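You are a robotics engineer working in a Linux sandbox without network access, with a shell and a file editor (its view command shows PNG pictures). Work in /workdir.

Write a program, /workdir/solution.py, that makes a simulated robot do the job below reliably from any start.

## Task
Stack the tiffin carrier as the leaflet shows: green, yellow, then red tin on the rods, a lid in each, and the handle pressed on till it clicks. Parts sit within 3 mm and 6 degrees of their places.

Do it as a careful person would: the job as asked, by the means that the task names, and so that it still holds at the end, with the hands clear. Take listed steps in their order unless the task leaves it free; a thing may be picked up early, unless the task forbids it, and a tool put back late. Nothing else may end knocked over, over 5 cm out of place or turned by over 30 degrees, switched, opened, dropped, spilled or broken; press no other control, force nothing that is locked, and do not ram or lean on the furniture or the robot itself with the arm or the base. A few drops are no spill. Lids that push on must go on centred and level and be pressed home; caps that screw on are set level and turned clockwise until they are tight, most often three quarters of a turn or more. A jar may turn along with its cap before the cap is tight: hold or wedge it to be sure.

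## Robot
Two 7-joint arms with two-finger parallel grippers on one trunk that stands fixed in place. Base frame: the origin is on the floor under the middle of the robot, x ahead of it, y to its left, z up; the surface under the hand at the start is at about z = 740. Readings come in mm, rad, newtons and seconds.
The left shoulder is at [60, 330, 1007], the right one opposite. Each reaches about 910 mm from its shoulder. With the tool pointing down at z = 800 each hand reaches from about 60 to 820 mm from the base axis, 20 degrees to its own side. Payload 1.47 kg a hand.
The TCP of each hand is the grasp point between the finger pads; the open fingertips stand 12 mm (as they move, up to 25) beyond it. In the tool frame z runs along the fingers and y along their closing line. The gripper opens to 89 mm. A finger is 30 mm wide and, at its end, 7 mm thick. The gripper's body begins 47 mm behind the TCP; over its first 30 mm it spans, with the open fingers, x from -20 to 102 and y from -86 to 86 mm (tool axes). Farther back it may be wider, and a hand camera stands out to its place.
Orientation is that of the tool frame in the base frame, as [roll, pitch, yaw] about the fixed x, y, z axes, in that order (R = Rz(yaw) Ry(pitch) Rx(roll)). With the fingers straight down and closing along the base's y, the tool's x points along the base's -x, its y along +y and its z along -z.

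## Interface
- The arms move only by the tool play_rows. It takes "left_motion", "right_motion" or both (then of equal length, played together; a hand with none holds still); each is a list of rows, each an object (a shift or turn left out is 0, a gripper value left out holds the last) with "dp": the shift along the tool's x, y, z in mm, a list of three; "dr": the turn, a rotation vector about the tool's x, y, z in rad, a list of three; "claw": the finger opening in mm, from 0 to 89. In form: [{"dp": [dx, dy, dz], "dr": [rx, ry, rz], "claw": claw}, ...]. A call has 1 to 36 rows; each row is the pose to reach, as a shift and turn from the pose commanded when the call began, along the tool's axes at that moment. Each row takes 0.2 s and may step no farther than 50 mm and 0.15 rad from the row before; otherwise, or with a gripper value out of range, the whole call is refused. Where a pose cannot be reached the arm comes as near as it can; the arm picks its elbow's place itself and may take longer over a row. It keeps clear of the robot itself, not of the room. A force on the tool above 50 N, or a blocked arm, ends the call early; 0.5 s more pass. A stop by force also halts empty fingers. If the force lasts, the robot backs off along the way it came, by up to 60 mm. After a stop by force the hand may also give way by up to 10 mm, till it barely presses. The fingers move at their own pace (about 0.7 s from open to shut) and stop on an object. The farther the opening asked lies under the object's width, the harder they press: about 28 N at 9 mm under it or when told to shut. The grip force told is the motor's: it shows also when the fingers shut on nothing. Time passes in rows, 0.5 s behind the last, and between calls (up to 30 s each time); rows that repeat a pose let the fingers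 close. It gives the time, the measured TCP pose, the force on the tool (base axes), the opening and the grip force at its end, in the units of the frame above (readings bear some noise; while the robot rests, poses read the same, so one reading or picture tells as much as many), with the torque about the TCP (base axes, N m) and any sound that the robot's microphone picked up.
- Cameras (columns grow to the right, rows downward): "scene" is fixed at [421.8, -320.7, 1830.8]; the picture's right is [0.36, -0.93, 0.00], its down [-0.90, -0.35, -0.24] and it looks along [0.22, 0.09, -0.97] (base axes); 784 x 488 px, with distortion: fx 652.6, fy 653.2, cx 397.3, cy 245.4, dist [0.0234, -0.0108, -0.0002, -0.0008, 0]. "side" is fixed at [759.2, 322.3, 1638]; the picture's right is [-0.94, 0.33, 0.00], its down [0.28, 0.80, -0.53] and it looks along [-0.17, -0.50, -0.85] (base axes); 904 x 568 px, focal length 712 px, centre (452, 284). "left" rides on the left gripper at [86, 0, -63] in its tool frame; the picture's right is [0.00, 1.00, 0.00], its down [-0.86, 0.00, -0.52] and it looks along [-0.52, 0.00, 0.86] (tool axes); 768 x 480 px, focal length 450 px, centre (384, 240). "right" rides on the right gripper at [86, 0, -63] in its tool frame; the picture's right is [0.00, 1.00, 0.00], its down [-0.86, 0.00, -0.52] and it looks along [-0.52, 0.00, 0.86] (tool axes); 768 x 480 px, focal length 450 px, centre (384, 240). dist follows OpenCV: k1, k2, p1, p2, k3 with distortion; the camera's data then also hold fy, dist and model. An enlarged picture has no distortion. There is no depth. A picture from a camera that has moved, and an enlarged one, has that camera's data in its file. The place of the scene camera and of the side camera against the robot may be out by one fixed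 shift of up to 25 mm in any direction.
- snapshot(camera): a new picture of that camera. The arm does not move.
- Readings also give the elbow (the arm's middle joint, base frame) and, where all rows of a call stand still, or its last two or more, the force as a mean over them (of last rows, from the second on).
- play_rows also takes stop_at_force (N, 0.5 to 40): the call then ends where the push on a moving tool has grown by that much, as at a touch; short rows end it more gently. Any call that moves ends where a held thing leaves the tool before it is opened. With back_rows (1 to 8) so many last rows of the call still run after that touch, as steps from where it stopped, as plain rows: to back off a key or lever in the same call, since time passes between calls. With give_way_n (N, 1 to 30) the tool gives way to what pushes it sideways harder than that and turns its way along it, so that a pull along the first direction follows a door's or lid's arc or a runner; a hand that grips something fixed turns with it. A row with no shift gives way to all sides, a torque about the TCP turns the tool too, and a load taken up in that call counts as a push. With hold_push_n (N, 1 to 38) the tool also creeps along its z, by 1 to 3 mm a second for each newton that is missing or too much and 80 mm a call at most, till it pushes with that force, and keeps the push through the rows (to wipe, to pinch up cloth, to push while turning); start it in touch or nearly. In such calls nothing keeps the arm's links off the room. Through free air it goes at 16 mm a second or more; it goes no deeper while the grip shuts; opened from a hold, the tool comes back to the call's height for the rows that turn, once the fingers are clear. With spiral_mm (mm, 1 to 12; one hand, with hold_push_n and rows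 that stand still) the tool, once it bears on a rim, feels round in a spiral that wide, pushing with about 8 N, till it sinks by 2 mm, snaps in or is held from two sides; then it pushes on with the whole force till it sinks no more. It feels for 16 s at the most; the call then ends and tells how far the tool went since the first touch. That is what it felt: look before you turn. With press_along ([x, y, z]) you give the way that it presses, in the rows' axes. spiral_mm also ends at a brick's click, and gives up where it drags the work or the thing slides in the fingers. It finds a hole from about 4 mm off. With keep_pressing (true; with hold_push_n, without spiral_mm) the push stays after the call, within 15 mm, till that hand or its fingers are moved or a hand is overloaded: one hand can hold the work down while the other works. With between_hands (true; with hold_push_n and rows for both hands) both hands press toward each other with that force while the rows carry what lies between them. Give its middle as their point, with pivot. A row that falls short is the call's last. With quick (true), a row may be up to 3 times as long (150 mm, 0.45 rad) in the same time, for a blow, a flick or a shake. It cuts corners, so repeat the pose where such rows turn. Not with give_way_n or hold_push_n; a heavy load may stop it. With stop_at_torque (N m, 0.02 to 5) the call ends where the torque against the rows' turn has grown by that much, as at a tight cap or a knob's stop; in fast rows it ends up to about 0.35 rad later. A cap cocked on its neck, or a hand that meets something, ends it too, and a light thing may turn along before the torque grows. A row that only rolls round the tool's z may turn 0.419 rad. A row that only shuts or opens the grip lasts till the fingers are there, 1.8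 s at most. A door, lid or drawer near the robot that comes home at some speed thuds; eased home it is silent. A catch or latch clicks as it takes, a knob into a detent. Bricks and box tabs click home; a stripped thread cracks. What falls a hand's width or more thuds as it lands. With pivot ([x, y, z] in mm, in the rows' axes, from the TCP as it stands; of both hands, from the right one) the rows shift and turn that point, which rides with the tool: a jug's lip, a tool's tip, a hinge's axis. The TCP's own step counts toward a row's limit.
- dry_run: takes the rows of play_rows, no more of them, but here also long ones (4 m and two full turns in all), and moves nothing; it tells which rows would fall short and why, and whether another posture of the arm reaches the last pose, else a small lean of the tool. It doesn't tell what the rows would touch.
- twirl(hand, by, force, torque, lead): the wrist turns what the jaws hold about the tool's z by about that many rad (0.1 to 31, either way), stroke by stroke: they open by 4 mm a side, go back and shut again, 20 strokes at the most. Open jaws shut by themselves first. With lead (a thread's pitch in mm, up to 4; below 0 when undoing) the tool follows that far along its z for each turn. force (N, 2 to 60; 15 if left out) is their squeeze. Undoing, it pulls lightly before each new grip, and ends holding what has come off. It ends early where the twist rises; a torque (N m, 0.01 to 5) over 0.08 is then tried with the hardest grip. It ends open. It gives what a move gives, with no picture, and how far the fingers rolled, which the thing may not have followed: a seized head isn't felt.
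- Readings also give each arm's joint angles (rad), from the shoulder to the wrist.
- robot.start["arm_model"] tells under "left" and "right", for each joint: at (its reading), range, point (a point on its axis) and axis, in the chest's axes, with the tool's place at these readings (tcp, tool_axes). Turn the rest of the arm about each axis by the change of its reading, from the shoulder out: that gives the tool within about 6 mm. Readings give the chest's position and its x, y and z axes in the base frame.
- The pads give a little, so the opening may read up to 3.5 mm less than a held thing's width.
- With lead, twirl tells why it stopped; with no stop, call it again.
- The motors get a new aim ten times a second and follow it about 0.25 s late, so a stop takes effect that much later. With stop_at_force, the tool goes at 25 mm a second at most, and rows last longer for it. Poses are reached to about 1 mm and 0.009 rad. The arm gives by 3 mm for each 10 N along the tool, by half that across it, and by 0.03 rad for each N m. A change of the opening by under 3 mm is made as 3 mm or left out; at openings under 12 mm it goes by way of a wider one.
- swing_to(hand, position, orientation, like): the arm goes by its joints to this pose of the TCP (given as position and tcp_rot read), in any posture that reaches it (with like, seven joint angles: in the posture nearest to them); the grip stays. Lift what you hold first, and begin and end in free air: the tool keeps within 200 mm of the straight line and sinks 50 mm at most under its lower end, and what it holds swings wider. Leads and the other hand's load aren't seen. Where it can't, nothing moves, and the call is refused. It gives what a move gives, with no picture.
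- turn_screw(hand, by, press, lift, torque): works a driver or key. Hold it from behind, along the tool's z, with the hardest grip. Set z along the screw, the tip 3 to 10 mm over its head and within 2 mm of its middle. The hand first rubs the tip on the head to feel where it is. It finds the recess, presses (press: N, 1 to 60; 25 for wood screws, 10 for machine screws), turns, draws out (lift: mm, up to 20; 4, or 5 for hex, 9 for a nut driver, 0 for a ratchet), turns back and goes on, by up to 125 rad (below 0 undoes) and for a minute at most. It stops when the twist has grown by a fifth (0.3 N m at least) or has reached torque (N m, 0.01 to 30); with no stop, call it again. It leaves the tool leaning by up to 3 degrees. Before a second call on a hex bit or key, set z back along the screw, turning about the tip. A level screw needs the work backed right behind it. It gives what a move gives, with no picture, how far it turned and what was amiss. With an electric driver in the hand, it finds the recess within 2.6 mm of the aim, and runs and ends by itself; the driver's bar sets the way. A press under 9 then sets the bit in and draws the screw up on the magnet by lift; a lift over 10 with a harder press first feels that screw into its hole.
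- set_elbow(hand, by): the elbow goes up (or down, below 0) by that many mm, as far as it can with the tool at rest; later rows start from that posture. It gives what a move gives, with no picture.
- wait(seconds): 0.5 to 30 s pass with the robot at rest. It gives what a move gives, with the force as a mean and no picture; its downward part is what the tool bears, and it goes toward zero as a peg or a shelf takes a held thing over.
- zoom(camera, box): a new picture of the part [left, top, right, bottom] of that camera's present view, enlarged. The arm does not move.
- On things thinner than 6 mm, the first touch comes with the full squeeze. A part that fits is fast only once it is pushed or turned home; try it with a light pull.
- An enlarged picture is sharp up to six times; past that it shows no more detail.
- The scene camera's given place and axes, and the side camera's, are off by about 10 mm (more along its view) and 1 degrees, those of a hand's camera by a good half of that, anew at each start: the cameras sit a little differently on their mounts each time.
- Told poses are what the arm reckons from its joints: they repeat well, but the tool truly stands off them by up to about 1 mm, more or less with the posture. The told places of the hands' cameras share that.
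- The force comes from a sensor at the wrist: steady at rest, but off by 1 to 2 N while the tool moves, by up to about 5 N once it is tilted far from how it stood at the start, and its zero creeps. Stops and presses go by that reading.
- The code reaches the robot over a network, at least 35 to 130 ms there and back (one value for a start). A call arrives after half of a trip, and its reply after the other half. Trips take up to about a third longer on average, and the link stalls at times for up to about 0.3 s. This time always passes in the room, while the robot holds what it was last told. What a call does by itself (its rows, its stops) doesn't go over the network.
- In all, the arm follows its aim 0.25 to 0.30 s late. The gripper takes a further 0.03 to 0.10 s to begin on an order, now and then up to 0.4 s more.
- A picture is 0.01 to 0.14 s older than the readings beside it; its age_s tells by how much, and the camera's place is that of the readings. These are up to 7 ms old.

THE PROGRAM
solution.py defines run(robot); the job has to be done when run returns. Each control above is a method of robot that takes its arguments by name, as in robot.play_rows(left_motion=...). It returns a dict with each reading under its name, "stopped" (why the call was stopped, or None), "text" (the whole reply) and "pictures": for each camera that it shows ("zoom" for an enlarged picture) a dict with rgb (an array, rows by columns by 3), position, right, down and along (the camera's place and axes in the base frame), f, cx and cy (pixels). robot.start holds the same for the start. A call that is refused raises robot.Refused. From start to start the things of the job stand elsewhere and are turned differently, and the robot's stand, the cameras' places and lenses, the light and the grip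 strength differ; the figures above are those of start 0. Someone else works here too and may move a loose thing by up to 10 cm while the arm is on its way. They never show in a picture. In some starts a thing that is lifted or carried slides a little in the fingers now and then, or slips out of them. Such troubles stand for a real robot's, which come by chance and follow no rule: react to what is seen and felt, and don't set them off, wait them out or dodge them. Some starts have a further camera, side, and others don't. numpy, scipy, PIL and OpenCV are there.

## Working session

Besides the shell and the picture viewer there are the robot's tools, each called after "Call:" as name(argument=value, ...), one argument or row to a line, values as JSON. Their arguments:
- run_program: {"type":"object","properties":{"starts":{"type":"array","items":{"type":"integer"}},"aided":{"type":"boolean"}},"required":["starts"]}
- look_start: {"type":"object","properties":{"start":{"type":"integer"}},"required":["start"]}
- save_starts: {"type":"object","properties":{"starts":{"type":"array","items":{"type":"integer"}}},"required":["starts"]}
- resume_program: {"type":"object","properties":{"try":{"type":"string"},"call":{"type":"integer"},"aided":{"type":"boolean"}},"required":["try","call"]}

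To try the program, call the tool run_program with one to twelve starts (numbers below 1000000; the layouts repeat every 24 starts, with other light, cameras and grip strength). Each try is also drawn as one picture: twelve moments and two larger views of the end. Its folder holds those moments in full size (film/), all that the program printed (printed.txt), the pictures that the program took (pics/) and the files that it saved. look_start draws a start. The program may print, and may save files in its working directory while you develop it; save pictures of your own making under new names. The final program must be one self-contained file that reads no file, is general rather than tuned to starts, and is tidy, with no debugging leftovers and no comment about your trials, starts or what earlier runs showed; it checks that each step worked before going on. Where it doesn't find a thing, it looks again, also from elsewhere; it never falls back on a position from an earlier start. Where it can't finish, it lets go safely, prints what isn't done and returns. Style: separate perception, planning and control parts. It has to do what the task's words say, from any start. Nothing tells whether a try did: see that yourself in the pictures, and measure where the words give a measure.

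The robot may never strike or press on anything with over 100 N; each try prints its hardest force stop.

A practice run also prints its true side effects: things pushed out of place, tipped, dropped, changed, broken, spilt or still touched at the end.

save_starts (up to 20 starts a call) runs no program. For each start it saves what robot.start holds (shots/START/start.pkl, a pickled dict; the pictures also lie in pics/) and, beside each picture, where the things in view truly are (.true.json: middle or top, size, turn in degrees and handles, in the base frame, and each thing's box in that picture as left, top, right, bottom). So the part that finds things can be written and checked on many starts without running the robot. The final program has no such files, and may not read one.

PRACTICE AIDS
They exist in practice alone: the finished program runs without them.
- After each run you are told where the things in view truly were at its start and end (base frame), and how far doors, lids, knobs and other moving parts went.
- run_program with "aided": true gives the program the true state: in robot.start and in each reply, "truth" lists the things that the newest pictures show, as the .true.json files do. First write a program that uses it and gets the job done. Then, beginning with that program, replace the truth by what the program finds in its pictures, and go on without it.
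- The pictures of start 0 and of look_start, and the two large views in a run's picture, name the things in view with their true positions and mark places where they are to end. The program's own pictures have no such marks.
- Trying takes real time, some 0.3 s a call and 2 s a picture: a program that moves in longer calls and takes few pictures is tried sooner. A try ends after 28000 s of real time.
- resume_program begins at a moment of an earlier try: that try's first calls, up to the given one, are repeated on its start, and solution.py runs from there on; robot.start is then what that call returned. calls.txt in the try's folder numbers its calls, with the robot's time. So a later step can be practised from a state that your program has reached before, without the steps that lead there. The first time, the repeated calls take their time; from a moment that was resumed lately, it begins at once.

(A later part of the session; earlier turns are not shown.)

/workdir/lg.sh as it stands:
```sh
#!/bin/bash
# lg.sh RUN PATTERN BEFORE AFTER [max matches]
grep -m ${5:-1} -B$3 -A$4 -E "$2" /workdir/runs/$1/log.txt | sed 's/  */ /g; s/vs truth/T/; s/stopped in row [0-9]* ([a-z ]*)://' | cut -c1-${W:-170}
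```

Call:
run_program(
  starts=[0,3,4,6,7,8,9,10,11,12,13,14],
  aided=true,
)

```text
start 0: the program ran to its end; ended at 439 s after 234 calls; force stops 0; side effects: none; picture: runs/017_start0/film.png
truly, at the start (base frame, mm): tiffin frame middle [567.0, -147.0, 827.0], turned 6.0 degrees; green tin middle [442.0, -379.0, 764.0], turned 65.0 degrees; tin lid middle [669.0, 89.0, 748.0], turned -75.0 degrees; yellow tin middle [529.0, 29.0, 764.0], turned 85.0 degrees; tin lid middle [701.0, -405.0, 748.0], turned -1.0 degrees; red tin middle [830.0, -571.0, 764.0], turned 104.0 degrees; tin lid middle [747.0, -100.0, 748.0], turned -110.0 degrees; tiffin handle middle [739.0, -223.0, 750.0], turned -169.0 degrees
truly, at the end (base frame, mm): tiffin frame middle [569.0, -149.0, 827.0], turned 9.0 degrees; green tin middle [570.0, -148.0, 769.0], turned 9.0 degrees; tin lid middle [571.0, -151.0, 836.0], turned -81.0 degrees; yellow tin middle [570.0, -150.0, 819.0], turned 9.0 degrees; tin lid middle [571.0, -148.0, 786.0], turned 38.0 degrees; red tin middle [569.0, -150.0, 869.0], turned -171.0 degrees; tin lid middle [570.0, -149.0, 886.0], turned -128.0 degrees; tiffin handle middle [569.0, -149.0, 920.0], turned -171.0 degrees
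Trying again, since the part left the fingers.
Trying again, since the part left the fingers.
The carrier is stacked and its handle has clicked.
END clock 439.3 looks 54 cpu 35

start 3: the program ran to its end; ended at 738 s after 317 calls; force stops 0; side effects: none; picture: runs/017_start3/film.png
truly, at the start (base frame, mm): tiffin frame middle [711.0, -39.0, 827.0], turned -99.0 degrees; green tin middle [499.0, -120.0, 764.0], turned -35.0 degrees; tin lid middle [682.0, 325.0, 748.0], turned 40.0 degrees; yellow tin middle [521.0, 49.0, 764.0], turned 3.0 degrees; tin lid middle [767.0, -235.0, 748.0], turned 134.0 degrees; red tin middle [650.0, -391.0, 764.0], turned -14.0 degrees; tin lid middle [709.0, 131.0, 748.0], turned 27.0 degrees; tiffin handle middle [834.0, 10.0, 764.0], turned -111.0 degrees
truly, at the end (base frame, mm): tiffin frame middle [709.0, -40.0, 827.0], turned -99.0 degrees; green tin middle [709.0, -40.0, 769.0], turned 81.0 degrees; tin lid middle [707.0, -39.0, 836.0], turned -8.0 degrees; yellow tin middle [708.0, -40.0, 819.0], turned -98.0 degrees; tin lid middle [708.0, -40.0, 786.0], turned -176.0 degrees; red tin middle [708.0, -40.0, 869.0], turned 81.0 degrees; tin lid middle [709.0, -39.0, 886.0], turned -27.0 degrees; tiffin handle middle [833.0, 12.0, 764.0], turned -111.0 degrees
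Trying again, since the part left the fingers.
Trying again, since the yellow tin has moved.
Trying again, since the part left the fingers.
Trying again, since the fingers met something above the handle.
Trying again, since the fingers met something above the handle.
Trying again, since the fingers met something above the handle.
Trying again, since the fingers met something above the handle.
Trying again, since the fingers met something above the handle.
Trying again, since the fingers met something above the handle.
Trying again, since the fingers met something above the handle.
Trying again, since the fingers met something above the handle.
Trying again, since the fingers met something above the handle.
Trying again, since the fingers met something above the handle.
Not done: put on the handle, press the handle till it clicks.
END clock 738.1 looks 74 cpu 50

start 4: the program ran to its end; ended at 501 s after 254 calls; force stops 0; side effects: none; picture: runs/017_start4/film.png
truly, at the start (base frame, mm): tiffin frame middle [661.0, -184.0, 827.0], turned 8.0 degrees; green tin middle [530.0, -364.0, 764.0], turned -86.0 degrees; tin lid middle [599.0, 184.0, 748.0], turned -88.0 degrees; yellow tin middle [421.0, 34.0, 764.0], turned -115.0 degrees; tin lid middle [465.0, -162.0, 748.0], turned 74.0 degrees; red tin middle [540.0, -559.0, 764.0], turned -1.0 degrees; tin lid middle [697.0, 17.0, 748.0], turned 13.0 degrees; tiffin handle middle [788.0, -153.0, 764.0], turned -99.0 degrees
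truly, at the end (base frame, mm): tiffin frame middle [661.0, -184.0, 827.0], turned 8.0 degrees; green tin middle [662.0, -185.0, 769.0], turned 8.0 degrees; tin lid middle [663.0, -183.0, 886.0], turned -111.0 degrees; yellow tin middle [662.0, -183.0, 819.0], turned -172.0 degrees; tin lid middle [662.0, -184.0, 786.0], turned 82.0 degrees; red tin middle [662.0, -183.0, 869.0], turned 8.0 degrees; tin lid middle [662.0, -183.0, 836.0], turned -8.0 degrees; tiffin handle middle [661.0, -184.0, 920.0], turned 8.0 degrees
Trying again, since the part left the fingers.
Trying again, since the left hand didn't arrive: stopped in row 1 (left hand): the held thing left the tool; the commanded pose is now the measured one.
Trying again, since the part left the fingers.
Trying again, since the part left the fingers.
The carrier is stacked and its handle has clicked.
END clock 501.0 looks 56 cpu 36

start 6: the program ran to its end; ended at 455 s after 228 calls; force stops 0; side effects: none; picture: runs/017_start6/film.png
truly, at the start (base frame, mm): tiffin frame middle [679.0, -81.0, 827.0], turned -150.0 degrees; green tin middle [549.0, -287.0, 764.0], turned -63.0 degrees; tin lid middle [723.0, 291.0, 748.0], turned -7.0 degrees; yellow tin middle [531.0, 95.0, 764.0], turned -4.0 degrees; tin lid middle [753.0, -283.0, 748.0], turned 0.0 degrees; red tin middle [721.0, -503.0, 764.0], turned -12.0 degrees; tin lid middle [681.0, 76.0, 748.0], turned -93.0 degrees; tiffin handle middle [422.0, -90.0, 750.0], turned -55.0 degrees
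truly, at the end (base frame, mm): tiffin frame middle [679.0, -80.0, 827.0], turned -151.0 degrees; green tin middle [680.0, -81.0, 769.0], turned 29.0 degrees; tin lid middle [679.0, -79.0, 886.0], turned -83.0 degrees; yellow tin middle [680.0, -81.0, 819.0], turned 29.0 degrees; tin lid middle [680.0, -80.0, 786.0], turned -31.0 degrees; red tin middle [679.0, -80.0, 869.0], turned 29.0 degrees; tin lid middle [681.0, -81.0, 836.0], turned -109.0 degrees; tiffin handle middle [679.0, -80.0, 920.0], turned 29.0 degrees
Trying again, since the green tin has moved.
The carrier is stacked and its handle has clicked.
END clock 454.6 looks 51 cpu 31

start 7: the program ran to its end; ended at 631 s after 296 calls; force stops 0; side effects: none; picture: runs/017_start7/film.png
truly, at the start (base frame, mm): tiffin frame middle [614.0, -113.0, 827.0], turned -89.0 degrees; green tin middle [421.0, -201.0, 764.0], turned -61.0 degrees; tin lid middle [844.0, 270.0, 748.0], turned -20.0 degrees; yellow tin middle [557.0, 69.0, 764.0], turned -78.0 degrees; tin lid middle [717.0, -331.0, 748.0], turned -114.0 degrees; red tin middle [687.0, -546.0, 764.0], turned -72.0 degrees; tin lid middle [732.0, 126.0, 748.0], turned -89.0 degrees; tiffin handle middle [728.0, -83.0, 750.0], turned -100.0 degrees
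truly, at the end (base frame, mm): tiffin frame middle [614.0, -112.0, 827.0], turned -90.0 degrees; green tin middle [614.0, -112.0, 769.0], turned 90.0 degrees; tin lid middle [615.0, -112.0, 886.0], turned -106.0 degrees; yellow tin middle [614.0, -112.0, 819.0], turned -89.0 degrees; tin lid middle [615.0, -112.0, 786.0], turned -69.0 degrees; red tin middle [615.0, -112.0, 869.0], turned 90.0 degrees; tin lid middle [615.0, -112.0, 836.0], turned -101.0 degrees; tiffin handle middle [614.0, -112.0, 920.0], turned 90.0 degrees
Trying again, since the right hand didn't arrive: out of reach.
Trying again, since the right hand didn't arrive: out of reach.
Trying again, since the part left the fingers.
The carrier is stacked and its handle has clicked.
END clock 630.5 looks 60 cpu 39

start 8: the program ran to its end; ended at 630 s after 311 calls; force stops 0; side effects: none; picture: runs/017_start8/film.png
truly, at the start (base frame, mm): tiffin frame middle [623.0, -68.0, 827.0], turned -173.0 degrees; green tin middle [447.0, -150.0, 764.0], turned -61.0 degrees; tin lid middle [682.0, 382.0, 748.0], turned -46.0 degrees; yellow tin middle [480.0, 155.0, 764.0], turned 114.0 degrees; tin lid middle [660.0, -445.0, 748.0], turned 33.0 degrees; red tin middle [467.0, -460.0, 764.0], turned 95.0 degrees; tin lid middle [707.0, 111.0, 748.0], turned -168.0 degrees; tiffin handle middle [765.0, -71.0, 750.0], turned 77.0 degrees
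truly, at the end (base frame, mm): tiffin frame middle [623.0, -68.0, 827.0], turned -173.0 degrees; green tin middle [624.0, -68.0, 769.0], turned 7.0 degrees; tin lid middle [623.0, -69.0, 886.0], turned -124.0 degrees; yellow tin middle [624.0, -68.0, 819.0], turned 7.0 degrees; tin lid middle [625.0, -68.0, 836.0], turned 108.0 degrees; red tin middle [623.0, -68.0, 869.0], turned -173.0 degrees; tin lid middle [624.0, -68.0, 786.0], turned -100.0 degrees; tiffin handle middle [587.0, -343.0, 750.0], turned 28.0 degrees
Trying again, since the lid has moved.
Trying again, since the part left the fingers.
Trying again, since the part left the fingers.
Trying again, since the part left the fingers.
Trying again, since the fingers met something above the handle.
Trying again, since the fingers met something above the handle.
Trying again, since the fingers met something above the handle.
Trying again, since the fingers met something above the handle.
Trying again, since the fingers met something above the handle.
Trying again, since the fingers met something above the handle.
Trying again, since the fingers met something above the handle.
Trying again, since the fingers met something above the handle.
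Not done: put on the handle, press the handle till it clicks.
END clock 629.5 looks 74 cpu 50

start 9: the program ran to its end; ended at 436 s after 218 calls; force stops 0; side effects: none; picture: runs/017_start9/film.png
truly, at the start (base frame, mm): tiffin frame middle [631.0, -105.0, 827.0], turned -89.0 degrees; green tin middle [432.0, -213.0, 764.0], turned -66.0 degrees; tin lid middle [630.0, 272.0, 748.0], turned -129.0 degrees; yellow tin middle [431.0, -34.0, 764.0], turned -177.0 degrees; tin lid middle [717.0, -267.0, 748.0], turned -62.0 degrees; red tin middle [758.0, -529.0, 764.0], turned 9.0 degrees; tin lid middle [718.0, 63.0, 748.0], turned 144.0 degrees; tiffin handle middle [611.0, -406.0, 750.0], turned 17.0 degrees
truly, at the end (base frame, mm): tiffin frame middle [641.0, -72.0, 827.0], turned -84.0 degrees; green tin middle [642.0, -72.0, 769.0], turned 96.0 degrees; tin lid middle [642.0, -71.0, 886.0], turned 150.0 degrees; yellow tin middle [642.0, -72.0, 819.0], turned -85.0 degrees; tin lid middle [643.0, -72.0, 786.0], turned 4.0 degrees; red tin middle [641.0, -72.0, 869.0], turned 96.0 degrees; tin lid middle [642.0, -72.0, 836.0], turned -165.0 degrees; tiffin handle middle [641.0, -72.0, 920.0], turned 3.0 degrees
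The carrier is stacked and its handle has clicked.
END clock 436.4 looks 47 cpu 29

start 10: the program ran to its end; ended at 662 s after 330 calls; force stops 0; side effects: none; picture: runs/017_start10/film.png
truly, at the start (base frame, mm): tiffin frame middle [563.0, -34.0, 827.0], turned 8.0 degrees; green tin middle [482.0, -240.0, 764.0], turned -9.0 degrees; tin lid middle [688.0, 342.0, 748.0], turned 73.0 degrees; yellow tin middle [482.0, 167.0, 764.0], turned 10.0 degrees; tin lid middle [764.0, -256.0, 748.0], turned -160.0 degrees; red tin middle [756.0, -478.0, 764.0], turned 22.0 degrees; tin lid middle [713.0, 162.0, 748.0], turned -70.0 degrees; tiffin handle middle [731.0, -77.0, 750.0], turned 37.0 degrees
truly, at the end (base frame, mm): tiffin frame middle [563.0, -34.0, 827.0], turned 6.0 degrees; green tin middle [564.0, -34.0, 769.0], turned 7.0 degrees; tin lid middle [564.0, -33.0, 836.0], turned 12.0 degrees; yellow tin middle [564.0, -34.0, 819.0], turned 6.0 degrees; tin lid middle [565.0, -34.0, 786.0], turned 179.0 degrees; red tin middle [563.0, -33.0, 869.0], turned 7.0 degrees; tin lid middle [564.0, -33.0, 886.0], turned -87.0 degrees; tiffin handle middle [731.0, -77.0, 750.0], turned 37.0 degrees
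Trying again, since the part left the fingers.
Trying again, since the part left the fingers.
Trying again, since the part left the fingers.
Trying again, since the fingers met something above the handle.
Trying again, since the fingers met something above the handle.
Trying again, since the fingers met something above the handle.
Trying again, since the fingers met something above the handle.
Trying again, since the fingers met something above the handle.
Trying again, since the fingers met something above the handle.
Trying again, since the fingers met something above the handle.
Trying again, since the fingers met something above the handle.
Trying again, since the fingers met something above the handle.
Trying again, since the fingers met something above the handle.
Not done: put on the handle, press the handle till it clicks.
END clock 662.0 looks 78 cpu 52

start 11: the program ran to its end; ended at 423 s after 217 calls; force stops 0; side effects: none; picture: runs/017_start11/film.png
truly, at the start (base frame, mm): tiffin frame middle [526.0, -178.0, 827.0], turned -4.0 degrees; green tin middle [515.0, -401.0, 764.0], turned -96.0 degrees; tin lid middle [748.0, 159.0, 748.0], turned -7.0 degrees; yellow tin middle [576.0, 29.0, 764.0], turned 58.0 degrees; tin lid middle [689.0, -412.0, 748.0], turned 175.0 degrees; red tin middle [729.0, -577.0, 764.0], turned 179.0 degrees; tin lid middle [742.0, -13.0, 748.0], turned -105.0 degrees; tiffin handle middle [727.0, -173.0, 750.0], turned 82.0 degrees
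truly, at the end (base frame, mm): tiffin frame middle [527.0, -178.0, 827.0], turned -5.0 degrees; green tin middle [528.0, -179.0, 769.0], turned -5.0 degrees; tin lid middle [528.0, -177.0, 886.0], turned -15.0 degrees; yellow tin middle [528.0, -179.0, 819.0], turned -5.0 degrees; tin lid middle [528.0, -179.0, 786.0], turned -160.0 degrees; red tin middle [528.0, -178.0, 869.0], turned 175.0 degrees; tin lid middle [528.0, -178.0, 836.0], turned -110.0 degrees; tiffin handle middle [527.0, -178.0, 920.0], turned 175.0 degrees
The carrier is stacked and its handle has clicked.
END clock 423.2 looks 47 cpu 28

start 12: the program ran to its end; ended at 482 s after 246 calls; force stops 0; side effects: none; picture: runs/017_start12/film.png
truly, at the start (base frame, mm): tiffin frame middle [581.0, -147.0, 827.0], turned -95.0 degrees; green tin middle [489.0, -322.0, 764.0], turned -10.0 degrees; tin lid middle [638.0, 179.0, 748.0], turned 12.0 degrees; yellow tin middle [473.0, 35.0, 764.0], turned 109.0 degrees; tin lid middle [733.0, -346.0, 748.0], turned -114.0 degrees; red tin middle [550.0, -501.0, 764.0], turned -164.0 degrees; tin lid middle [735.0, 47.0, 748.0], turned -178.0 degrees; tiffin handle middle [726.0, -165.0, 750.0], turned -54.0 degrees
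truly, at the end (base frame, mm): tiffin frame middle [580.0, -146.0, 827.0], turned -94.0 degrees; green tin middle [580.0, -146.0, 769.0], turned 86.0 degrees; tin lid middle [580.0, -146.0, 836.0], turned -39.0 degrees; yellow tin middle [580.0, -146.0, 819.0], turned 86.0 degrees; tin lid middle [580.0, -145.0, 786.0], turned -42.0 degrees; red tin middle [580.0, -146.0, 869.0], turned -93.0 degrees; tin lid middle [580.0, -145.0, 886.0], turned 178.0 degrees; tiffin handle middle [580.0, -146.0, 920.0], turned -94.0 degrees
Trying again, since the lid has moved.
The carrier is stacked and its handle has clicked.
END clock 482.0 looks 54 cpu 34

start 13: the program ran to its end; ended at 614 s after 319 calls; force stops 0; side effects: none; picture: runs/017_start13/film.png
truly, at the start (base frame, mm): tiffin frame middle [519.0, -101.0, 827.0], turned 169.0 degrees; green tin middle [511.0, -306.0, 764.0], turned -78.0 degrees; tin lid middle [556.0, 260.0, 748.0], turned 167.0 degrees; yellow tin middle [512.0, 81.0, 764.0], turned 17.0 degrees; tin lid middle [690.0, -271.0, 748.0], turned -87.0 degrees; red tin middle [736.0, -433.0, 764.0], turned -1.0 degrees; tin lid middle [703.0, 81.0, 748.0], turned -126.0 degrees; tiffin handle middle [704.0, -98.0, 750.0], turned -156.0 degrees
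truly, at the end (base frame, mm): tiffin frame middle [519.0, -101.0, 827.0], turned 168.0 degrees; green tin middle [520.0, -102.0, 769.0], turned -12.0 degrees; tin lid middle [520.0, -102.0, 886.0], turned 92.0 degrees; yellow tin middle [520.0, -102.0, 819.0], turned -12.0 degrees; tin lid middle [521.0, -101.0, 786.0], turned -67.0 degrees; red tin middle [520.0, -102.0, 869.0], turned -12.0 degrees; tin lid middle [520.0, -101.0, 836.0], turned -153.0 degrees; tiffin handle middle [519.0, -101.0, 920.0], turned 168.0 degrees
Trying again, since the fingers met something above the lid.
Trying again, since the part left the fingers.
Trying again, since the part left the fingers.
Trying again, since the part left the fingers.
Trying again, since the part left the fingers.
Trying again, since the part left the fingers.
The carrier is stacked and its handle has clicked.
END clock 613.9 looks 73 cpu 54

start 14: the program ran to its end; ended at 877 s after 508 calls; force stops 0; side effects: none; picture: runs/017_start14/film.png
truly, at the start (base frame, mm): tiffin frame middle [577.0, -74.0, 827.0], turned -169.0 degrees; green tin middle [559.0, -266.0, 764.0], turned 161.0 degrees; tin lid middle [631.0, 312.0, 748.0], turned 160.0 degrees; yellow tin middle [627.0, 101.0, 764.0], turned -111.0 degrees; tin lid middle [745.0, -296.0, 748.0], turned -172.0 degrees; red tin middle [663.0, -463.0, 764.0], turned -123.0 degrees; tin lid middle [795.0, 79.0, 748.0], turned 48.0 degrees; tiffin handle middle [745.0, -91.0, 750.0], turned 91.0 degrees
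truly, at the end (base frame, mm): tiffin frame middle [580.0, -73.0, 827.0], turned -170.0 degrees; green tin middle [580.0, -74.0, 769.0], turned -170.0 degrees; tin lid middle [582.0, -72.0, 886.0], turned 84.0 degrees; yellow tin middle [579.0, -72.0, 819.0], turned -170.0 degrees; tin lid middle [581.0, -74.0, 786.0], turned -161.0 degrees; red tin middle [581.0, -72.0, 869.0], turned -170.0 degrees; tin lid middle [579.0, -73.0, 836.0], turned 28.0 degrees; tiffin handle middle [427.0, 85.0, 764.0], turned 48.0 degrees
Trying again, since the handle doesn't go on.
Trying again, since the handle doesn't go on.
Trying again, since the handle doesn't go on.
Trying again, since the handle doesn't go on.
Trying again, since the handle doesn't go on.
Trying again, since the handle doesn't go on.
Trying again, since the handle doesn't go on.
Trying again, since the handle doesn't go on.
Not done: put on the handle, press the handle till it clicks.
END clock 876.6 looks 102 cpu 63
```

View /workdir/runs/017_start9/film.png

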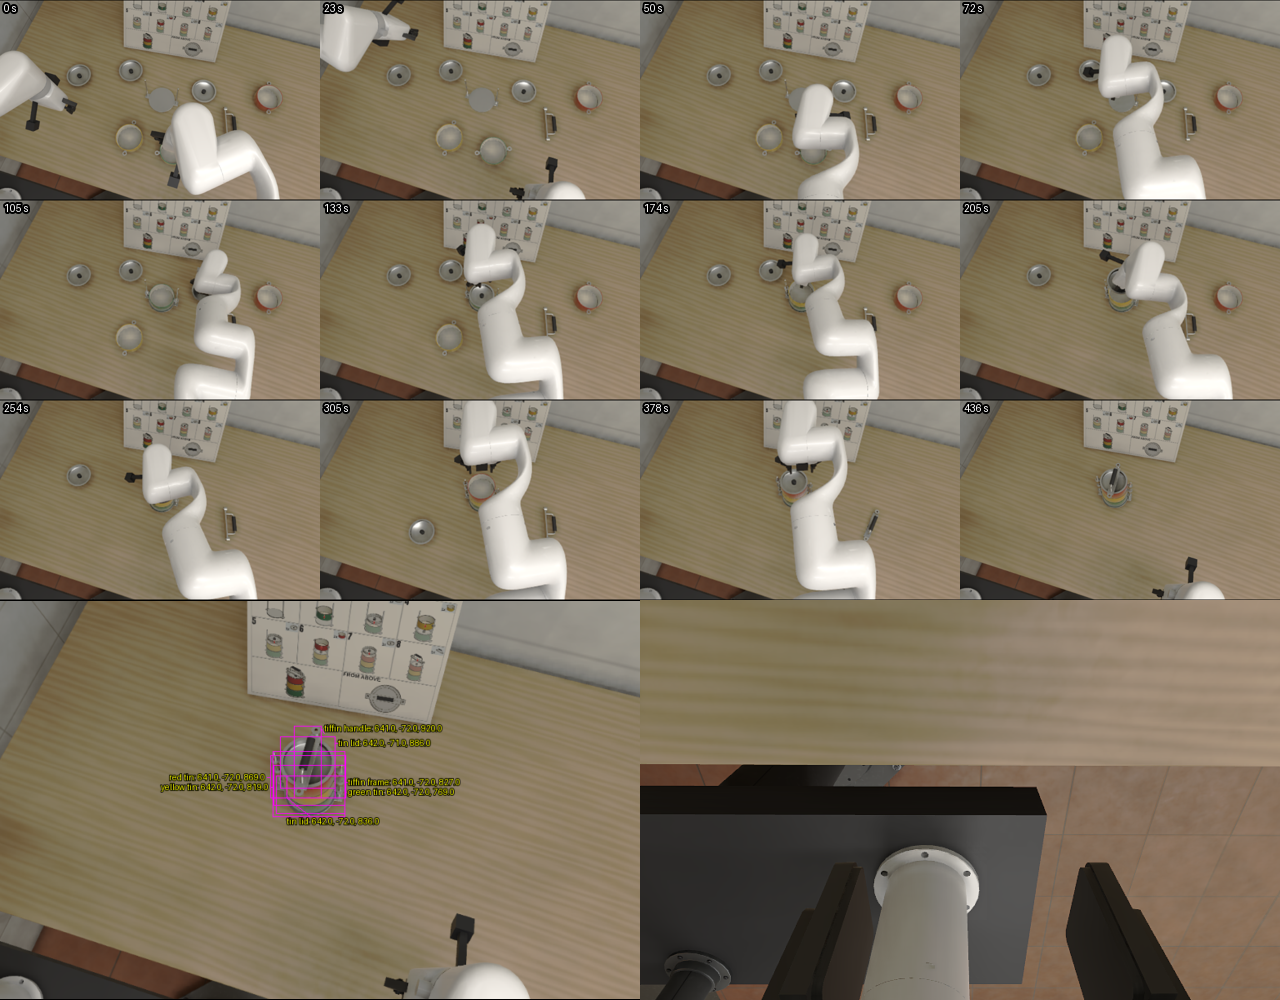

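```bash
cd /workdir && grep -E "measure_stack frame|PICK" runs/017_start9/log.txt | sed 's/  */ /g' | cut -c1-130 | awk 'NR%1==0' | head -30; W=200 ./lg.sh 017_start3 "met something" 8 0;  W=200 ./lg.sh 017_start8 "met something" 8 0; W=200 ./lg.sh 017_start10 "met something" 8 0; W=200 ./lg.sh 017_start13 "met something" 8 0
```

```text
 FIT measure_stack frame 0.42 moved [-1.5 2.3 -0.1 0.2 -0.1 -0. ] vs truth [-0.4 0.8 -0.1] yaw -0.1 tilt 0.2/0
 FIT measure_stack frame 0.89 moved [-1.5 2.2 -0.4 0.2 -0.1 0. ] vs truth [-0.5 0.8 -0.4] yaw -0.1 tilt 0.2/0
PICK step 0 right green tin [ 432. -213. 739.] cost 0.0
 FIT measure_stack frame 0.88 moved [ 1. -0.2 -0.4 0.2 -0.4 0.3] vs truth [ 0.1 0.6 -0.4] yaw 0.3 tilt 0.4/0
 FIT measure_stack frame 0.83 moved [-0.2 0. -0. 0. 0. -0.2] vs truth [-0.1 0.6 -0.4] yaw 0.1 tilt 0.4/0
PICK step 1 right lid [ 717. -266. 740.] cost 0.0
 FIT measure_stack frame 0.84 moved [ 0.9 0.4 0. 0.3 -0.6 -0. ] vs truth [0.5 0.8 0. ] yaw 0.1 tilt 0.7/0
 FIT measure_stack frame 0.79 moved [-0.4 -0.1 -0. -0. 0. 0. ] vs truth [0.2 0.7 0. ] yaw 0.1 tilt 0.6/0
PICK step 2 right yellow tin [431. -33. 740.] cost 0.0
 FIT measure_stack frame 0.89 moved [-0.6 -0.2 -0.4 0.3 -0.2 -0.3] vs truth [ 0.1 0.6 -0.4] yaw -0.2 tilt 0.3/0
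 FIT measure_stack frame 0.84 moved [-0.3 0. 0. 0. -0. 0.2] vs truth [-0.1 0.6 -0.4] yaw 0.0 tilt 0.4/0
PICK step 3 right lid [717. 64. 740.] cost 1.7
 FIT measure_stack frame 0.90 moved [ 0.4 -0.1 -0.4 0.2 -0.3 0.1] vs truth [ 0.1 0.6 -0.4] yaw 0.1 tilt 0.4/0
 FIT measure_stack frame 0.84 moved [-0.2 -0. 0. 0. -0. -0. ] vs truth [-0.1 0.5 -0.4] yaw 0.0 tilt 0.4/0
PICK step 4 right red tin [ 758. -528. 740.] cost 0.0
 FIT measure_stack frame 0.86 moved [ 0.1 -0.1 -0.7 -0. -0.2 0.7] vs truth [ 0.2 0.8 -0.7] yaw 0.7 tilt 0.2/0
 FIT measure_stack frame 0.83 moved [-0.4 -0.4 0. 0. -0. -0.5] vs truth [-0.3 0.4 -0.6] yaw 0.2 tilt 0.2/0
PICK step 5 left lid [631. 271. 741.] cost 0.0
 FIT measure_stack frame 0.70 moved [ 0.1 0.4 -0.9 0.1 -0.2 -0. ] vs truth [-0.2 0.7 -0.9] yaw 0.2 tilt 0.2/0
 FIT measure_stack frame 0.81 moved [-0. -0.1 0. 0. -0. -0. ] vs truth [-0.3 0.6 -0.9] yaw 0.2 tilt 0.3/0
 FIT measure_stack frame 0.87 moved [ 0.3 0.4 -0.8 -0.1 -0.2 0.5] vs truth [ 0.1 0.9 -0.8] yaw 0.7 tilt 0.2/0
 FIT measure_stack frame 0.80 moved [-0.3 -0.4 0. 0. -0. -0.5] vs truth [-0.3 0.5 -0.7] yaw 0.2 tilt 0.2/0
PICK step 5 right lid [424. 86. 740.] cost 0.0
 FIT measure_stack frame 0.85 moved [-0.3 -0.1 -0.4 -0.1 0.1 -0.3] vs truth [-0.1 0.6 -0.4] yaw -0.1 tilt 0.2/0
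 FIT measure_stack frame 0.80 moved [-0.6 -0.3 0. 0. -0. 0.3] vs truth [-0.8 0.2 -0.4] yaw 0.2 tilt 0.2/0
PICK step 6 right handle [ 603. -383. 749.] cost 1.6
 FIT measure_stack frame 0.12 moved [-7. 3.6 0.7 0.2 -0. -1.4] vs truth [-17. -29.6 0.7] yaw -6.2 tilt 0.2/0
 FIT measure_stack frame 0.12 moved [-7.7 3.3 -0.1 -0.1 0. -2.1] vs truth [-17.7 -29.5 -0.1] yaw -6.9 tilt 0.1/0
 FIT measure_stack frame 0.49 moved [-0. -0.4 -0.6 0.4 0.4 -0. ] vs truth [ 1.3 -0.1 -0.6] yaw 87.4 tilt 0.6/0
 FIT measure_stack frame 0.74 moved [ 0. 0. -0.3 0.1 -0. -0.3] vs truth [ 0.8 0.9 -0.3] yaw 87.1 tilt 0.1/0
PICK step 6 left handle [835. 12. 740.] cost 3.5
 421.9 r park.travel.move [299.2, -370.0, 1019.3] F [-0.4, -0.3, 0.1] gap 59.5 q [-0.1,-0.8,-0.1,2.6,-0.0,1.4,-0.1] 
 427.3 l pick.travel.move [830.5, 17.8, 965.0] F [-0.7, 0.2, 0.8] gap 23.7 q [0.3,1.0,0.2,0.8,0.1,0.8,1.4] 
 429.4 l pick.move [829.2, 16.2, 825.8] F [-0.5, -0.1, 0.9] gap 23.7 q [0.3,1.2,0.2,0.9,0.1,0.5,1.3] 
LOOK 047_pick 
 FIT pick handle 0.86 moved [-0.5 -1.3 0.7 -0.1 0.1 0.3] T [0.4 0.7 1.2] yaw 0.8 tilt 0.6/0
 431.0 l pick.move [829.0, 15.0, 819.7] F [-1.2, 0.6, 3.6] gap 23.7 q [0.3,1.2,0.2,0.9,0.1,0.5,1.3] 
 433.6 l pick.feel [828.8, 13.4, 805.1] F [-1.8, -0.9, 3.5] gap 34.1 q [0.3,1.2,0.2,0.9,0.2,0.4,1.3]  TOUCH 
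Trying again, since the fingers met something above the handle.
 SEEN handle 0.73 [ 578. -322. 754.] T [ 2.3 -0.2 0.7] yaw 0.2 tilt 98.0/96
PICK step 6 right handle [ 578. -322. 754.] cost 2.2
 471.2 r pick.travel.move [596.5, -366.5, 963.9] F [0.0, -0.2, 0.5] gap 24.0 q [-0.1,0.3,-0.2,1.7,0.5,1.3,-0.9] 
 473.5 r pick.move [596.3, -367.3, 803.0] F [0.1, -0.1, 0.3] gap 24.0 q [-0.0,0.5,-0.2,1.8,0.7,1.0,-1.1] 
LOOK 053_pick 
 FIT pick handle 0.82 moved [-1.8 0.1 -1.8 -0.4 0.2 -0.3] T [ 0.3 -0.3 -1. ] yaw -0.1 tilt 97.7/96
 475.0 r pick.move [594.9, -366.9, 793.7] F [0.0, -0.1, 0.2] gap 24.0 q [-0.0,0.5,-0.2,1.9,0.7,1.0,-1.1] 
 477.7 r pick.feel [595.1, -367.1, 772.2] F [-0.8, 0.2, 1.8] gap 24.0 q [-0.1,0.6,-0.2,1.9,0.7,0.9,-1.2]  TOUCH 
Trying again, since the fingers met something above the handle.
PICK step 6 right handle [718. -57. 746.] cost 2.9
 469.9 r pick.travel.move [740.2, -100.2, 964.3] F [-0.1, 0.1, 0.1] gap 23.6 q [-0.1,0.8,0.6,1.0,0.0,1.1,-0.3] 
 471.1 r pick.travel [739.4, -99.8, 964.8] F [-0.1, 0.4, -0.1] gap 23.6 q [-0.0,0.8,0.4,1.0,0.2,1.1,-0.4] ['right hand out of reach, approached as far as the arm can: row 1']
 473.4 r pick.move [739.2, -100.4, 799.5] F [-0.1, 0.2, 0.3] gap 23.6 q [-0.0,1.0,0.4,1.2,0.2,0.8,-0.5] 
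LOOK 051_pick 
 FIT pick handle 0.75 moved [-0.8 0.2 3.5 0.5 -0.1 0.1] T [ 0. 1. -2.1] yaw -0.3 tilt 94.3/96
 474.9 r pick.move [738.2, -99.8, 795.7] F [0.1, 0.3, 0.0] gap 23.6 q [-0.0,1.0,0.4,1.2,0.2,0.8,-0.5] 
 477.7 r pick.feel [738.3, -99.9, 772.5] F [-0.8, 0.3, 1.1] gap 23.6 q [-0.0,1.0,0.4,1.2,0.2,0.8,-0.5]  TOUCH 
Trying again, since the fingers met something above the handle.
 SEEN green tin 0.81 [ 519. -100. 743.] T [-1.3 1.8 -2.2] yaw -0.5 tilt 0.9/0
PICK step 1 right lid [ 690. -270. 741.] cost 0.0
 94.6 r pick.travel.move [690.0, -270.5, 963.5] F [0.2, -0.4, -0.1] gap 31.8 q [0.1,0.6,-0.0,1.2,0.0,1.3,0.1] 
 96.8 r pick.move [690.6, -270.6, 804.5] F [0.1, 0.0, -0.2] gap 31.8 q [0.1,0.7,-0.0,1.5,0.0,0.9,0.1] 
LOOK 012_pick 
 FIT pick lid 0.94 moved [ 0. 0.4 -0.1 -0.2 0. -0. ] T [-0.3 1. 0.9] yaw 0.0 tilt 0.1/0
 98.3 r pick.move [689.8, -269.9, 796.3] F [0.2, 0.0, 0.1] gap 31.8 q [0.1,0.7,-0.0,1.5,0.0,0.9,0.1] 
 100.4 r pick.feel [690.0, -269.6, 782.4] F [-0.1, -0.2, 0.5] gap 31.8 q [0.1,0.8,-0.0,1.5,0.0,0.9,0.1]  TOUCH 
Trying again, since the fingers met something above the lid.
```

```bash
cd /workdir && W=190 ./lg.sh 017_start9 "PICK step 6" 0 60 | sed 's/ q \[[^]]*\]//'
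```

```text
PICK step 6 right handle [ 603. -383. 749.] cost 1.6
 348.9 r pick.travel.move [620.5, -424.8, 963.8] F [-0.4, -0.1, 0.0] gap 23.5 
 351.1 r pick.move [620.4, -425.0, 801.1] F [-0.3, 0.3, 0.6] gap 23.5 
LOOK 040_pick 
 FIT pick handle 0.87 moved [ 0.1 -0.1 2.6 0.3 0.1 -0.1] T [-0.5 -0.1 -0.7] yaw -0.2 tilt 96.0/96
 352.5 r pick.move [620.5, -424.8, 795.5] F [0.1, 0.0, 0.3] gap 23.5 
 355.2 r pick.feel [620.3, -425.3, 770.9] F [-0.4, 0.5, 0.9] gap 23.5  TOUCH 
 356.4 r pick.move [620.6, -425.3, 772.0] F [-0.4, 0.1, 0.1] gap 23.5 
 357.4 r pick.grip [620.6, -425.2, 772.0] F [-0.5, 0.6, 0.2] gap 16.1 
 358.9 r set_down.carry.move [620.9, -425.0, 830.9] F [-0.4, -0.2, -1.2] gap 16.1 
 362.1 r set_down.carry.move [593.7, -447.8, 852.0] F [-0.3, -0.1, -0.3] gap 16.1 
 365.5 r set_down.move [610.1, -406.7, 812.2] F [-0.3, 0.2, -0.5] gap 16.1 
 367.9 r set_down.feel [610.2, -406.9, 793.8] F [0.2, 0.3, 0.7] gap 16.1  TOUCH 
 368.9 r set_down.release.grip [610.1, -406.8, 793.6] F [-0.4, 0.6, 0.1] gap 30.0 
 371.1 r set_down.release.move [630.4, -361.4, 795.9] F [-0.3, 0.2, 0.4] gap 30.0 ['the right wrist leant on something, up to 9 N']
 373.3 r release.rise.move [629.4, -360.4, 963.3] F [-0.1, 0.5, 0.5] gap 30.0 ['the right wrist leant on something, up to 9 N']
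 378.1 r look_at.travel.move [629.3, -104.8, 1058.4] F [-0.5, 0.0, 0.6] gap 60.0 
LOOK 041_check_stack 
 FIT measure_stack frame 0.12 moved [-7. 3.6 0.7 0.2 -0. -1.4] T [-17. -29.6 0.7] yaw -6.2 tilt 0.2/0
 FIT measure_stack frame 0.12 moved [-7.7 3.3 -0.1 -0.1 0. -2.1] T [-17.7 -29.5 -0.1] yaw -6.9 tilt 0.1/0
 FIT stack_guesses frame 0.50 moved [-1.2 0.4 -0.2 0.3 0.5 -0.7] T [ 1.2 -0.2 -0.7] yaw 87.8 tilt 0.5/0
 FIT stack_guesses frame 0.75 moved [ 0.3 0.4 -0.3 0. 0. -1.4] T [ 0.8 0.9 -0.3] yaw 87.4 tilt 0.0/0
 FIT measure_stack frame 0.49 moved [-0. -0.4 -0.6 0.4 0.4 -0. ] T [ 1.3 -0.1 -0.6] yaw 87.4 tilt 0.6/0
 FIT measure_stack frame 0.74 moved [ 0. 0. -0.3 0.1 -0. -0.3] T [ 0.8 0.9 -0.3] yaw 87.1 tilt 0.1/0
 FIT measure_stack frame 0.26 moved [ 0. -0.1 0. 0. -0. 0. ] T [ 0.8 0.8 -0.3] yaw 87.1 tilt 0.1/0
 FIT measure_stack lid 0.88 moved [-0.1 0.1 -0.2 0.4 0. 0. ] T [-0.2 -0.2 0.1] yaw 0.0 tilt 0.5/0
 FIT measure_stack lid 0.87 moved [ 0. 0. -0. 0. -0. -0.] T [-0.2 -0.2 0.3] yaw 0.0 tilt 0.1/0
 382.8 r look_at.travel.move [577.8, -411.8, 963.4] F [-0.5, 0.3, 0.4] gap 60.0 
LOOK 042_locate 
 SEEN handle 0.91 [ 607. -411. 740.] T [-0.2 1.1 -0.5] yaw -0.1 tilt 0.2/0
PICK step 6 right handle [ 607. -411. 740.] cost 0.0
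 385.3 r pick.travel.move [606.6, -410.8, 963.8] F [-0.7, 0.4, 0.2] gap 24.0 
 387.3 r pick.move [606.2, -410.5, 822.6] F [-0.7, 0.4, 0.2] gap 24.0 
LOOK 043_pick 
 FIT pick handle 0.89 moved [-0.2 -0.6 0.3 -0.2 0.1 0.2] T [-0.3 0.5 -0.2] yaw 0.1 tilt 0.1/0
 388.7 r pick.move [606.8, -411.9, 815.9] F [-0.4, 0.2, 0.3] gap 24.0 
 391.3 r pick.feel [606.9, -411.6, 788.6] F [-0.1, -0.1, 0.3] gap 24.0 
 392.3 r pick.grip [606.8, -412.1, 788.5] F [-0.2, 0.3, 0.3] gap 15.6 
 394.0 r put_on.carry.move [607.3, -411.6, 851.2] F [-0.4, 0.3, -0.9] gap 15.6 
 396.2 r put_on.carry.move [640.8, -235.3, 850.5] F [-0.5, -0.4, -0.6] gap 15.6 
 398.2 r put_on.move [640.7, -236.0, 978.3] F [-0.2, 0.2, -0.6] gap 15.6 
 400.4 r put_on.move [639.9, -70.8, 978.0] F [-0.4, -0.2, -0.6] gap 15.6 
LOOK 044_line_up 
 FIT line_up handle 0.87 moved [-0.3 0.4 1.1 0.7 0.6 -0.2] T [-0.2 0.3 0.1] yaw 0.1 tilt 1.0/1
 FIT line_up frame 0.68 moved [-0.6 -0.5 -0.2 -0.2 0.1 -0. ] T [ 0.4 0.6 -0.5] yaw 87.1 tilt 0.2/0
 402.1 r put_on.line_up.move [640.2, -71.1, 976.8] F [-0.5, 0.1, -0.8] gap 15.6 
 403.3 r put_on.feel [640.0, -71.3, 968.2] F [-0.1, 0.1, -0.5] gap 15.6 
LOOK 045_line_up 
 FIT line_up handle 0.84 moved [-0.6 0.3 1.2 0.5 1. -0.2] T [0.1 0.4 0.4] yaw 0.1 tilt 0.4/0
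 FIT line_up frame 0.67 moved [-0.7 -1.1 -0.2 -0.3 0.2 0. ] T [ 0.5 0.2 -0.4] yaw 87.2 tilt 0.3/0
 404.9 r put_on.line_up.move [641.1, -71.0, 967.8] F [-0.4, 0.4, -0.4] gap 15.6 
 407.5 r put_on.feel [640.4, -71.7, 945.1] F [-2.7, -2.1, 7.0] gap 15.6 
 409.3 r put_on.release.grip [640.3, -71.8, 945.1] F [-0.1, 0.2, 0.5] gap 24.5 
 410.5 r release.rise.move [640.3, -70.9, 958.5] F [-0.5, -0.1, 0.4] gap 24.5 
 411.7 r travel.rise.move [640.5, -70.6, 964.0] F [-0.5, 0.3, 0.3] gap 24.5 
 413.8 r look_at.travel.move [638.5, -72.2, 1061.0] F [0.0, 0.2, 0.2] gap 59.5 
LOOK 046_check_stack 
 FIT measure_stack frame 0.68 moved [-0.5 0.3 -1.1 0.3 -0.1 0.1] T [ 0.2 0.8 -1.1] yaw 87.2 tilt 0.3/0
 FIT measure_stack frame 0.65 moved [ 0.1 0. -0. -0. 0. 0.6] T [ 0.4 0.9 -1.1] yaw 87.8 tilt 0.3/0
 FIT measure_stack handle 0.88 moved [-0.6 -0.4 0.2 -0.2 0.1 -0.7] T [-1.3 0.1 -1.4] yaw 0.1 tilt 0.1/0
 FIT measure_stack handle 0.88 moved [-0.6 -0.3 0. -0. 0. -0.7] T [-1.3 0.1 -1.6] yaw 0.1 tilt 0.3/0
```

```bash
cd /workdir && for s in 0 6 7 11 12 14; do echo == $s; grep -E "PICK|pick.feel" runs/017_start$s/log.txt | paste - - | grep -vE "tin \[" | sed 's/  */ /g; s/ q \[[^]]*\]//; s/PICK step//; s/pick.feel//; s/stopped in row [0-9]* ([a-z ]*)://' | cut -c1-150; done; grep -h -E "leant|heard: [^st]" runs/017_*/log.txt | sed 's/  */ /g; s/ q \[[^]]*\]//' | cut -c1-170; grep -l leant runs/017_*/log.txt; tail -12 runs/017_start9/log.txt | sed 's/  */ /g; s/ q \[[^]]*\]//' | cut -c1-170
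```

```text
== 0
 1 right lid [ 701. -404. 737.] cost 0.0	 98.3 r  [700.1, -405.2, 764.6] F [-0.4, -0.3, 0.9] gap 31.9  TOUCH 
 3 right lid [747. -98. 737.] cost 0.5	 184.2 r  [748.7, -99.0, 765.7] F [-0.6, -0.5, 1.1] gap 31.9  TOUCH 
 3 right lid [669. 90. 738.] cost 1.0	 207.3 r  [672.0, 90.0, 767.0] F [-0.2, -0.2, 0.8] gap 31.9  TOUCH 
 5 right lid [641. -28. 737.] cost 0.0	 327.0 r  [640.7, -29.8, 764.8] F [0.0, -0.1, 0.8] gap 31.9  TOUCH 
 6 right handle [ 742. -245. 744.] cost 0.0	 361.9 r  [735.0, -206.3, 763.2] F [-0.3, -0.4, 0.9] gap 23.5  TOUCH 
 6 right handle [ 604. -384. 736.] cost 0.0	 396.9 r  [603.9, -384.9, 787.7] F [-0.4, -0.3, 0.6] gap 23.5 
== 6
 77.3 r  [434.0, -324.7, 791.5] F [0.1, -0.3, 0.3] gap 22.1 	 1 right lid [ 755. -283. 740.] cost 0.0
 167.2 r  [528.0, 46.4, 791.7] F [0.2, 0.0, -0.1] gap 21.6 	 3 right lid [682. 77. 741.] cost 1.0
 251.3 r  [731.9, -455.4, 790.9] F [0.2, 0.3, 0.0] gap 21.6 	 5 left lid [724. 292. 740.] cost 0.0
 294.6 l  [723.8, 291.0, 768.0] F [-0.4, 0.4, 0.5] gap 32.0  TOUCH 	 5 right lid [470. 87. 740.] cost 0.0
 330.6 r  [468.9, 86.6, 767.7] F [0.2, 0.4, 0.8] gap 32.0  TOUCH 	 6 right handle [442. -75. 751.] cost 0.0
 371.1 r  [407.6, -100.5, 766.9] F [0.2, -0.3, 0.5] gap 23.7  TOUCH 	 6 right handle [426. -95. 740.] cost 0.0
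 409.0 r  [425.4, -96.0, 789.3] F [0.2, 0.1, -0.3] gap 23.7 	
== 7
 1 right lid [ 716. -330. 740.] cost 0.0	 106.8 r  [716.3, -329.3, 768.2] F [0.0, -0.2, 0.3] gap 32.0  TOUCH 
 3 right lid [733. 126. 740.] cost 3.1	 207.6 r  [730.3, 129.3, 783.7] F [-0.2, 0.5, -0.2] gap 32.0 ['the right forearm leant on something, up to 24 N
 3 right lid [729. 127. 741.] cost 3.1	 243.1 r  [724.3, 128.9, 778.4] F [-0.5, 0.2, -0.1] gap 32.0 ['the right forearm leant on something, up to 18 N
 3 right lid [423. 83. 741.] cost 0.0	 275.1 r  [422.7, 83.0, 768.0] F [-0.5, 0.0, 0.6] gap 31.5  TOUCH 
 5 left lid [845. 270. 740.] cost 1.7	 370.5 l  [846.4, 269.5, 771.2] F [-0.3, 0.2, 0.8] gap 32.0  TOUCH 
 5 right lid [424. 86. 740.] cost 0.0	 407.0 r  [424.7, 86.9, 768.1] F [-0.1, 0.3, 0.5] gap 32.0  TOUCH 
 6 left handle [751. -86. 751.] cost 2.4	 454.3 l  [712.4, -68.0, 770.5] F [-0.8, 0.2, 0.9] gap 23.7  TOUCH 
 6 left handle [754. -82. 751.] cost 3.1	 499.2 l  [714.4, -62.6, 770.5] F [-0.2, 0.1, 0.4] gap 23.9  TOUCH 
 6 right handle [424. 41. 751.] cost 0.0	 550.6 r  [393.8, 13.0, 767.1] F [-0.4, 0.0, -0.2] gap 23.7  TOUCH 
 6 right handle [418. 48. 740.] cost 0.0	 588.4 r  [417.3, 47.8, 789.3] F [-0.6, 0.1, -0.2] gap 23.7 
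== 11
 1 right lid [ 689. -412. 740.] cost 0.0	 102.5 r  [689.9, -412.2, 767.4] F [-0.3, -0.7, 1.0] gap 32.0  TOUCH 
 3 right lid [742. -13. 740.] cost 1.0	 186.5 r  [745.6, -11.2, 770.3] F [0.1, -0.6, 1.2] gap 32.0  TOUCH 
 5 left lid [749. 158. 740.] cost 0.0	 270.2 l  [747.5, 158.9, 767.1] F [-0.3, -0.2, 0.6] gap 32.0  TOUCH 
 5 right lid [472. 39. 740.] cost 0.0	 305.4 r  [472.0, 38.3, 767.7] F [0.0, -0.9, 1.0] gap 32.0  TOUCH 
 6 right handle [ 703. -169. 751.] cost 1.0	 345.5 r  [745.2, -179.8, 769.3] F [-0.5, -0.4, 1.4] gap 23.6  TOUCH 
 6 right handle [ 606. -411. 739.] cost 0.0	 383.5 r  [605.9, -411.9, 788.8] F [0.3, -0.5, 0.5] gap 24.0 
== 12
 1 right lid [ 733. -345. 740.] cost 0.0	 98.6 r  [733.1, -345.0, 767.7] F [-0.3, 0.2, 0.8] gap 32.0  TOUCH 
 3 left lid [638. 178. 740.] cost 0.0	 190.4 l  [639.0, 178.1, 768.0] F [-0.4, 0.2, 0.2] gap 32.0  TOUCH 
 3 right lid [423. 86. 740.] cost 0.0	PICK step 3 left lid [369. 168. 741.] cost 0.0
 246.7 l  [368.5, 168.0, 768.1] F [-0.4, 0.7, 0.5] gap 31.5  TOUCH 	 3 right lid [380. 85. 740.] cost 0.0
 320.4 r  [535.8, -453.5, 790.9] F [-0.2, 0.1, 0.4] gap 21.5 	 5 right lid [734. 48. 740.] cost 1.7
 360.9 r  [736.4, 48.9, 771.3] F [-0.4, -0.6, 1.7] gap 32.0  TOUCH 	 6 right handle [ 745. -150. 750.] cost 0.0
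 401.0 r  [712.1, -175.4, 766.7] F [-0.1, -0.2, 1.1] gap 23.5  TOUCH 	 6 right handle [ 606. -371. 739.] cost 0.0
 440.8 r  [605.5, -371.2, 788.6] F [-0.2, 0.1, 0.2] gap 23.5 	
== 14
 1 right lid [ 746. -296. 740.] cost 0.0	 96.3 r  [744.9, -296.0, 767.4] F [-0.5, 0.3, 0.6] gap 31.9  TOUCH 
 3 left lid [796. 80. 741.] cost 1.7	 187.9 l  [797.4, 76.8, 772.1] F [0.5, -0.1, 0.8] gap 31.9  TOUCH 
 3 right lid [426. 86. 740.] cost 0.0	 226.5 r  [425.2, 85.0, 767.6] F [-0.6, 0.1, 0.3] gap 31.9  TOUCH 
 5 left lid [632. 312. 740.] cost 0.0	 310.0 l  [630.7, 311.5, 768.1] F [0.2, 0.0, -0.2] gap 31.7  TOUCH 
 5 right lid [426. 86. 741.] cost 0.0	 346.0 r  [425.4, 84.3, 767.7] F [0.2, 0.8, 0.6] gap 31.9  TOUCH 
 6 right handle [722. -90. 752.] cost 1.0	 384.5 r  [757.8, -90.5, 766.8] F [-0.9, 0.7, 1.0] gap 23.5  TOUCH 
 6 right handle [ 606. -321. 743.] cost 2.2	 418.6 r  [610.8, -367.6, 771.3] F [-0.1, 1.2, 0.1] gap 23.5  TOUCH 
 6 right handle [ 608. -318. 739.] cost 0.0	 452.3 r  [607.5, -318.0, 788.9] F [-0.3, 0.7, -0.1] gap 24.0 
 6 right handle [425. 86. 738.] cost 0.0	 506.0 r  [424.8, 85.1, 788.8] F [-0.6, 0.5, -0.1] gap 23.5 
 6 right handle [426. 87. 739.] cost 0.0	 560.2 r  [424.8, 85.5, 789.3] F [-0.3, 0.4, 0.2] gap 23.5 
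 6 right handle [425. 85. 739.] cost 0.0	 614.5 r  [424.7, 84.7, 789.5] F [-0.3, 0.1, 0.0] gap 23.5 
 6 right handle [427. 87. 740.] cost 0.0	 669.2 r  [425.5, 85.7, 788.7] F [-0.1, 0.5, 0.0] gap 23.5 
 6 right handle [425. 86. 739.] cost 0.0	 723.7 r  [424.8, 84.5, 789.1] F [-0.3, 0.5, -0.2] gap 23.5 
 6 right handle [426. 86. 739.] cost 0.0	 778.1 r  [425.7, 85.9, 788.4] F [-0.4, 0.7, 0.0] gap 23.5 
 6 right handle [425. 86. 739.] cost 0.0	 832.1 r  [424.3, 85.2, 788.9] F [-0.2, 0.9, -0.1] gap 23.5 
 207.6 r pick.feel [730.3, 129.3, 783.7] F [-0.2, 0.5, -0.2] gap 32.0 ['the right forearm leant on something, up to 24 N']
 208.8 r pick.grip [730.6, 129.2, 784.6] F [2.2, 1.4, 11.9] gap 0.0 ['the right forearm leant on something, up to 24 N']
 243.1 r pick.feel [724.3, 128.9, 778.4] F [-0.5, 0.2, -0.1] gap 32.0 ['the right forearm leant on something, up to 18 N']
 244.4 r pick.grip [724.8, 129.7, 779.2] F [-0.5, 0.3, -0.2] gap 17.7 ['the right forearm leant on something, up to 21 N']
 245.9 r put_on.carry.move [722.1, 125.6, 822.4] F [-0.1, 0.5, -0.8] gap 17.7 ['the right forearm leant on something, up to 20 N']
 371.1 r set_down.release.move [630.4, -361.4, 795.9] F [-0.3, 0.2, 0.4] gap 30.0 ['the right wrist leant on something, up to 9 N']
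 373.3 r release.rise.move [629.4, -360.4, 963.3] F [-0.1, 0.5, 0.5] gap 30.0 ['the right wrist leant on something, up to 9 N']
runs/017_start7/log.txt
runs/017_start9/log.txt
 422.7 r press_handle.press [641.3, -71.2, 968.4] F [-5.8, -3.3, 21.3] gap 0.0 
 424.9 r press_handle.press [641.8, -71.1, 967.8] F [-8.2, -4.5, 29.3] gap 0.0 ['heard: snap']
 427.9 r press_handle.feel [641.4, -71.5, 978.6] F [-0.3, 0.1, 0.3] gap 0.0 
 431.7 r look_at.travel.move [637.8, -72.8, 1060.4] F [-0.6, 0.4, 0.6] gap 60.0 
LOOK 047_check_stack 
 FIT measure_stack frame 0.68 moved [ 0.5 0.8 -1.3 0.5 -0.2 -0.7] vs truth [-0.3 1.2 -1.3] yaw 87.1 tilt 0.5/0
 FIT measure_stack frame 0.63 moved [ 0.1 0.1 -0. -0. 0. 0.6] vs truth [-0.1 1.4 -1.3] yaw 87.8 tilt 0.5/0
 FIT measure_stack handle 0.86 moved [-0.4 -0.6 -0.1 -0.5 0.1 -0.6] vs truth [-0.8 0.2 -0.9] yaw 0.2 tilt 0.1/0
 FIT measure_stack handle 0.86 moved [-0.4 -0.4 -0. -0. 0. -0.6] vs truth [-0.8 0.3 -0.8] yaw 0.2 tilt 0.5/0
 436.4 r park.travel.move [299.8, -369.8, 1019.5] F [-0.6, -0.1, 0.1] gap 60.0 
The carrier is stacked and its handle has clicked.
END clock 436.4 looks 47 cpu 29
```

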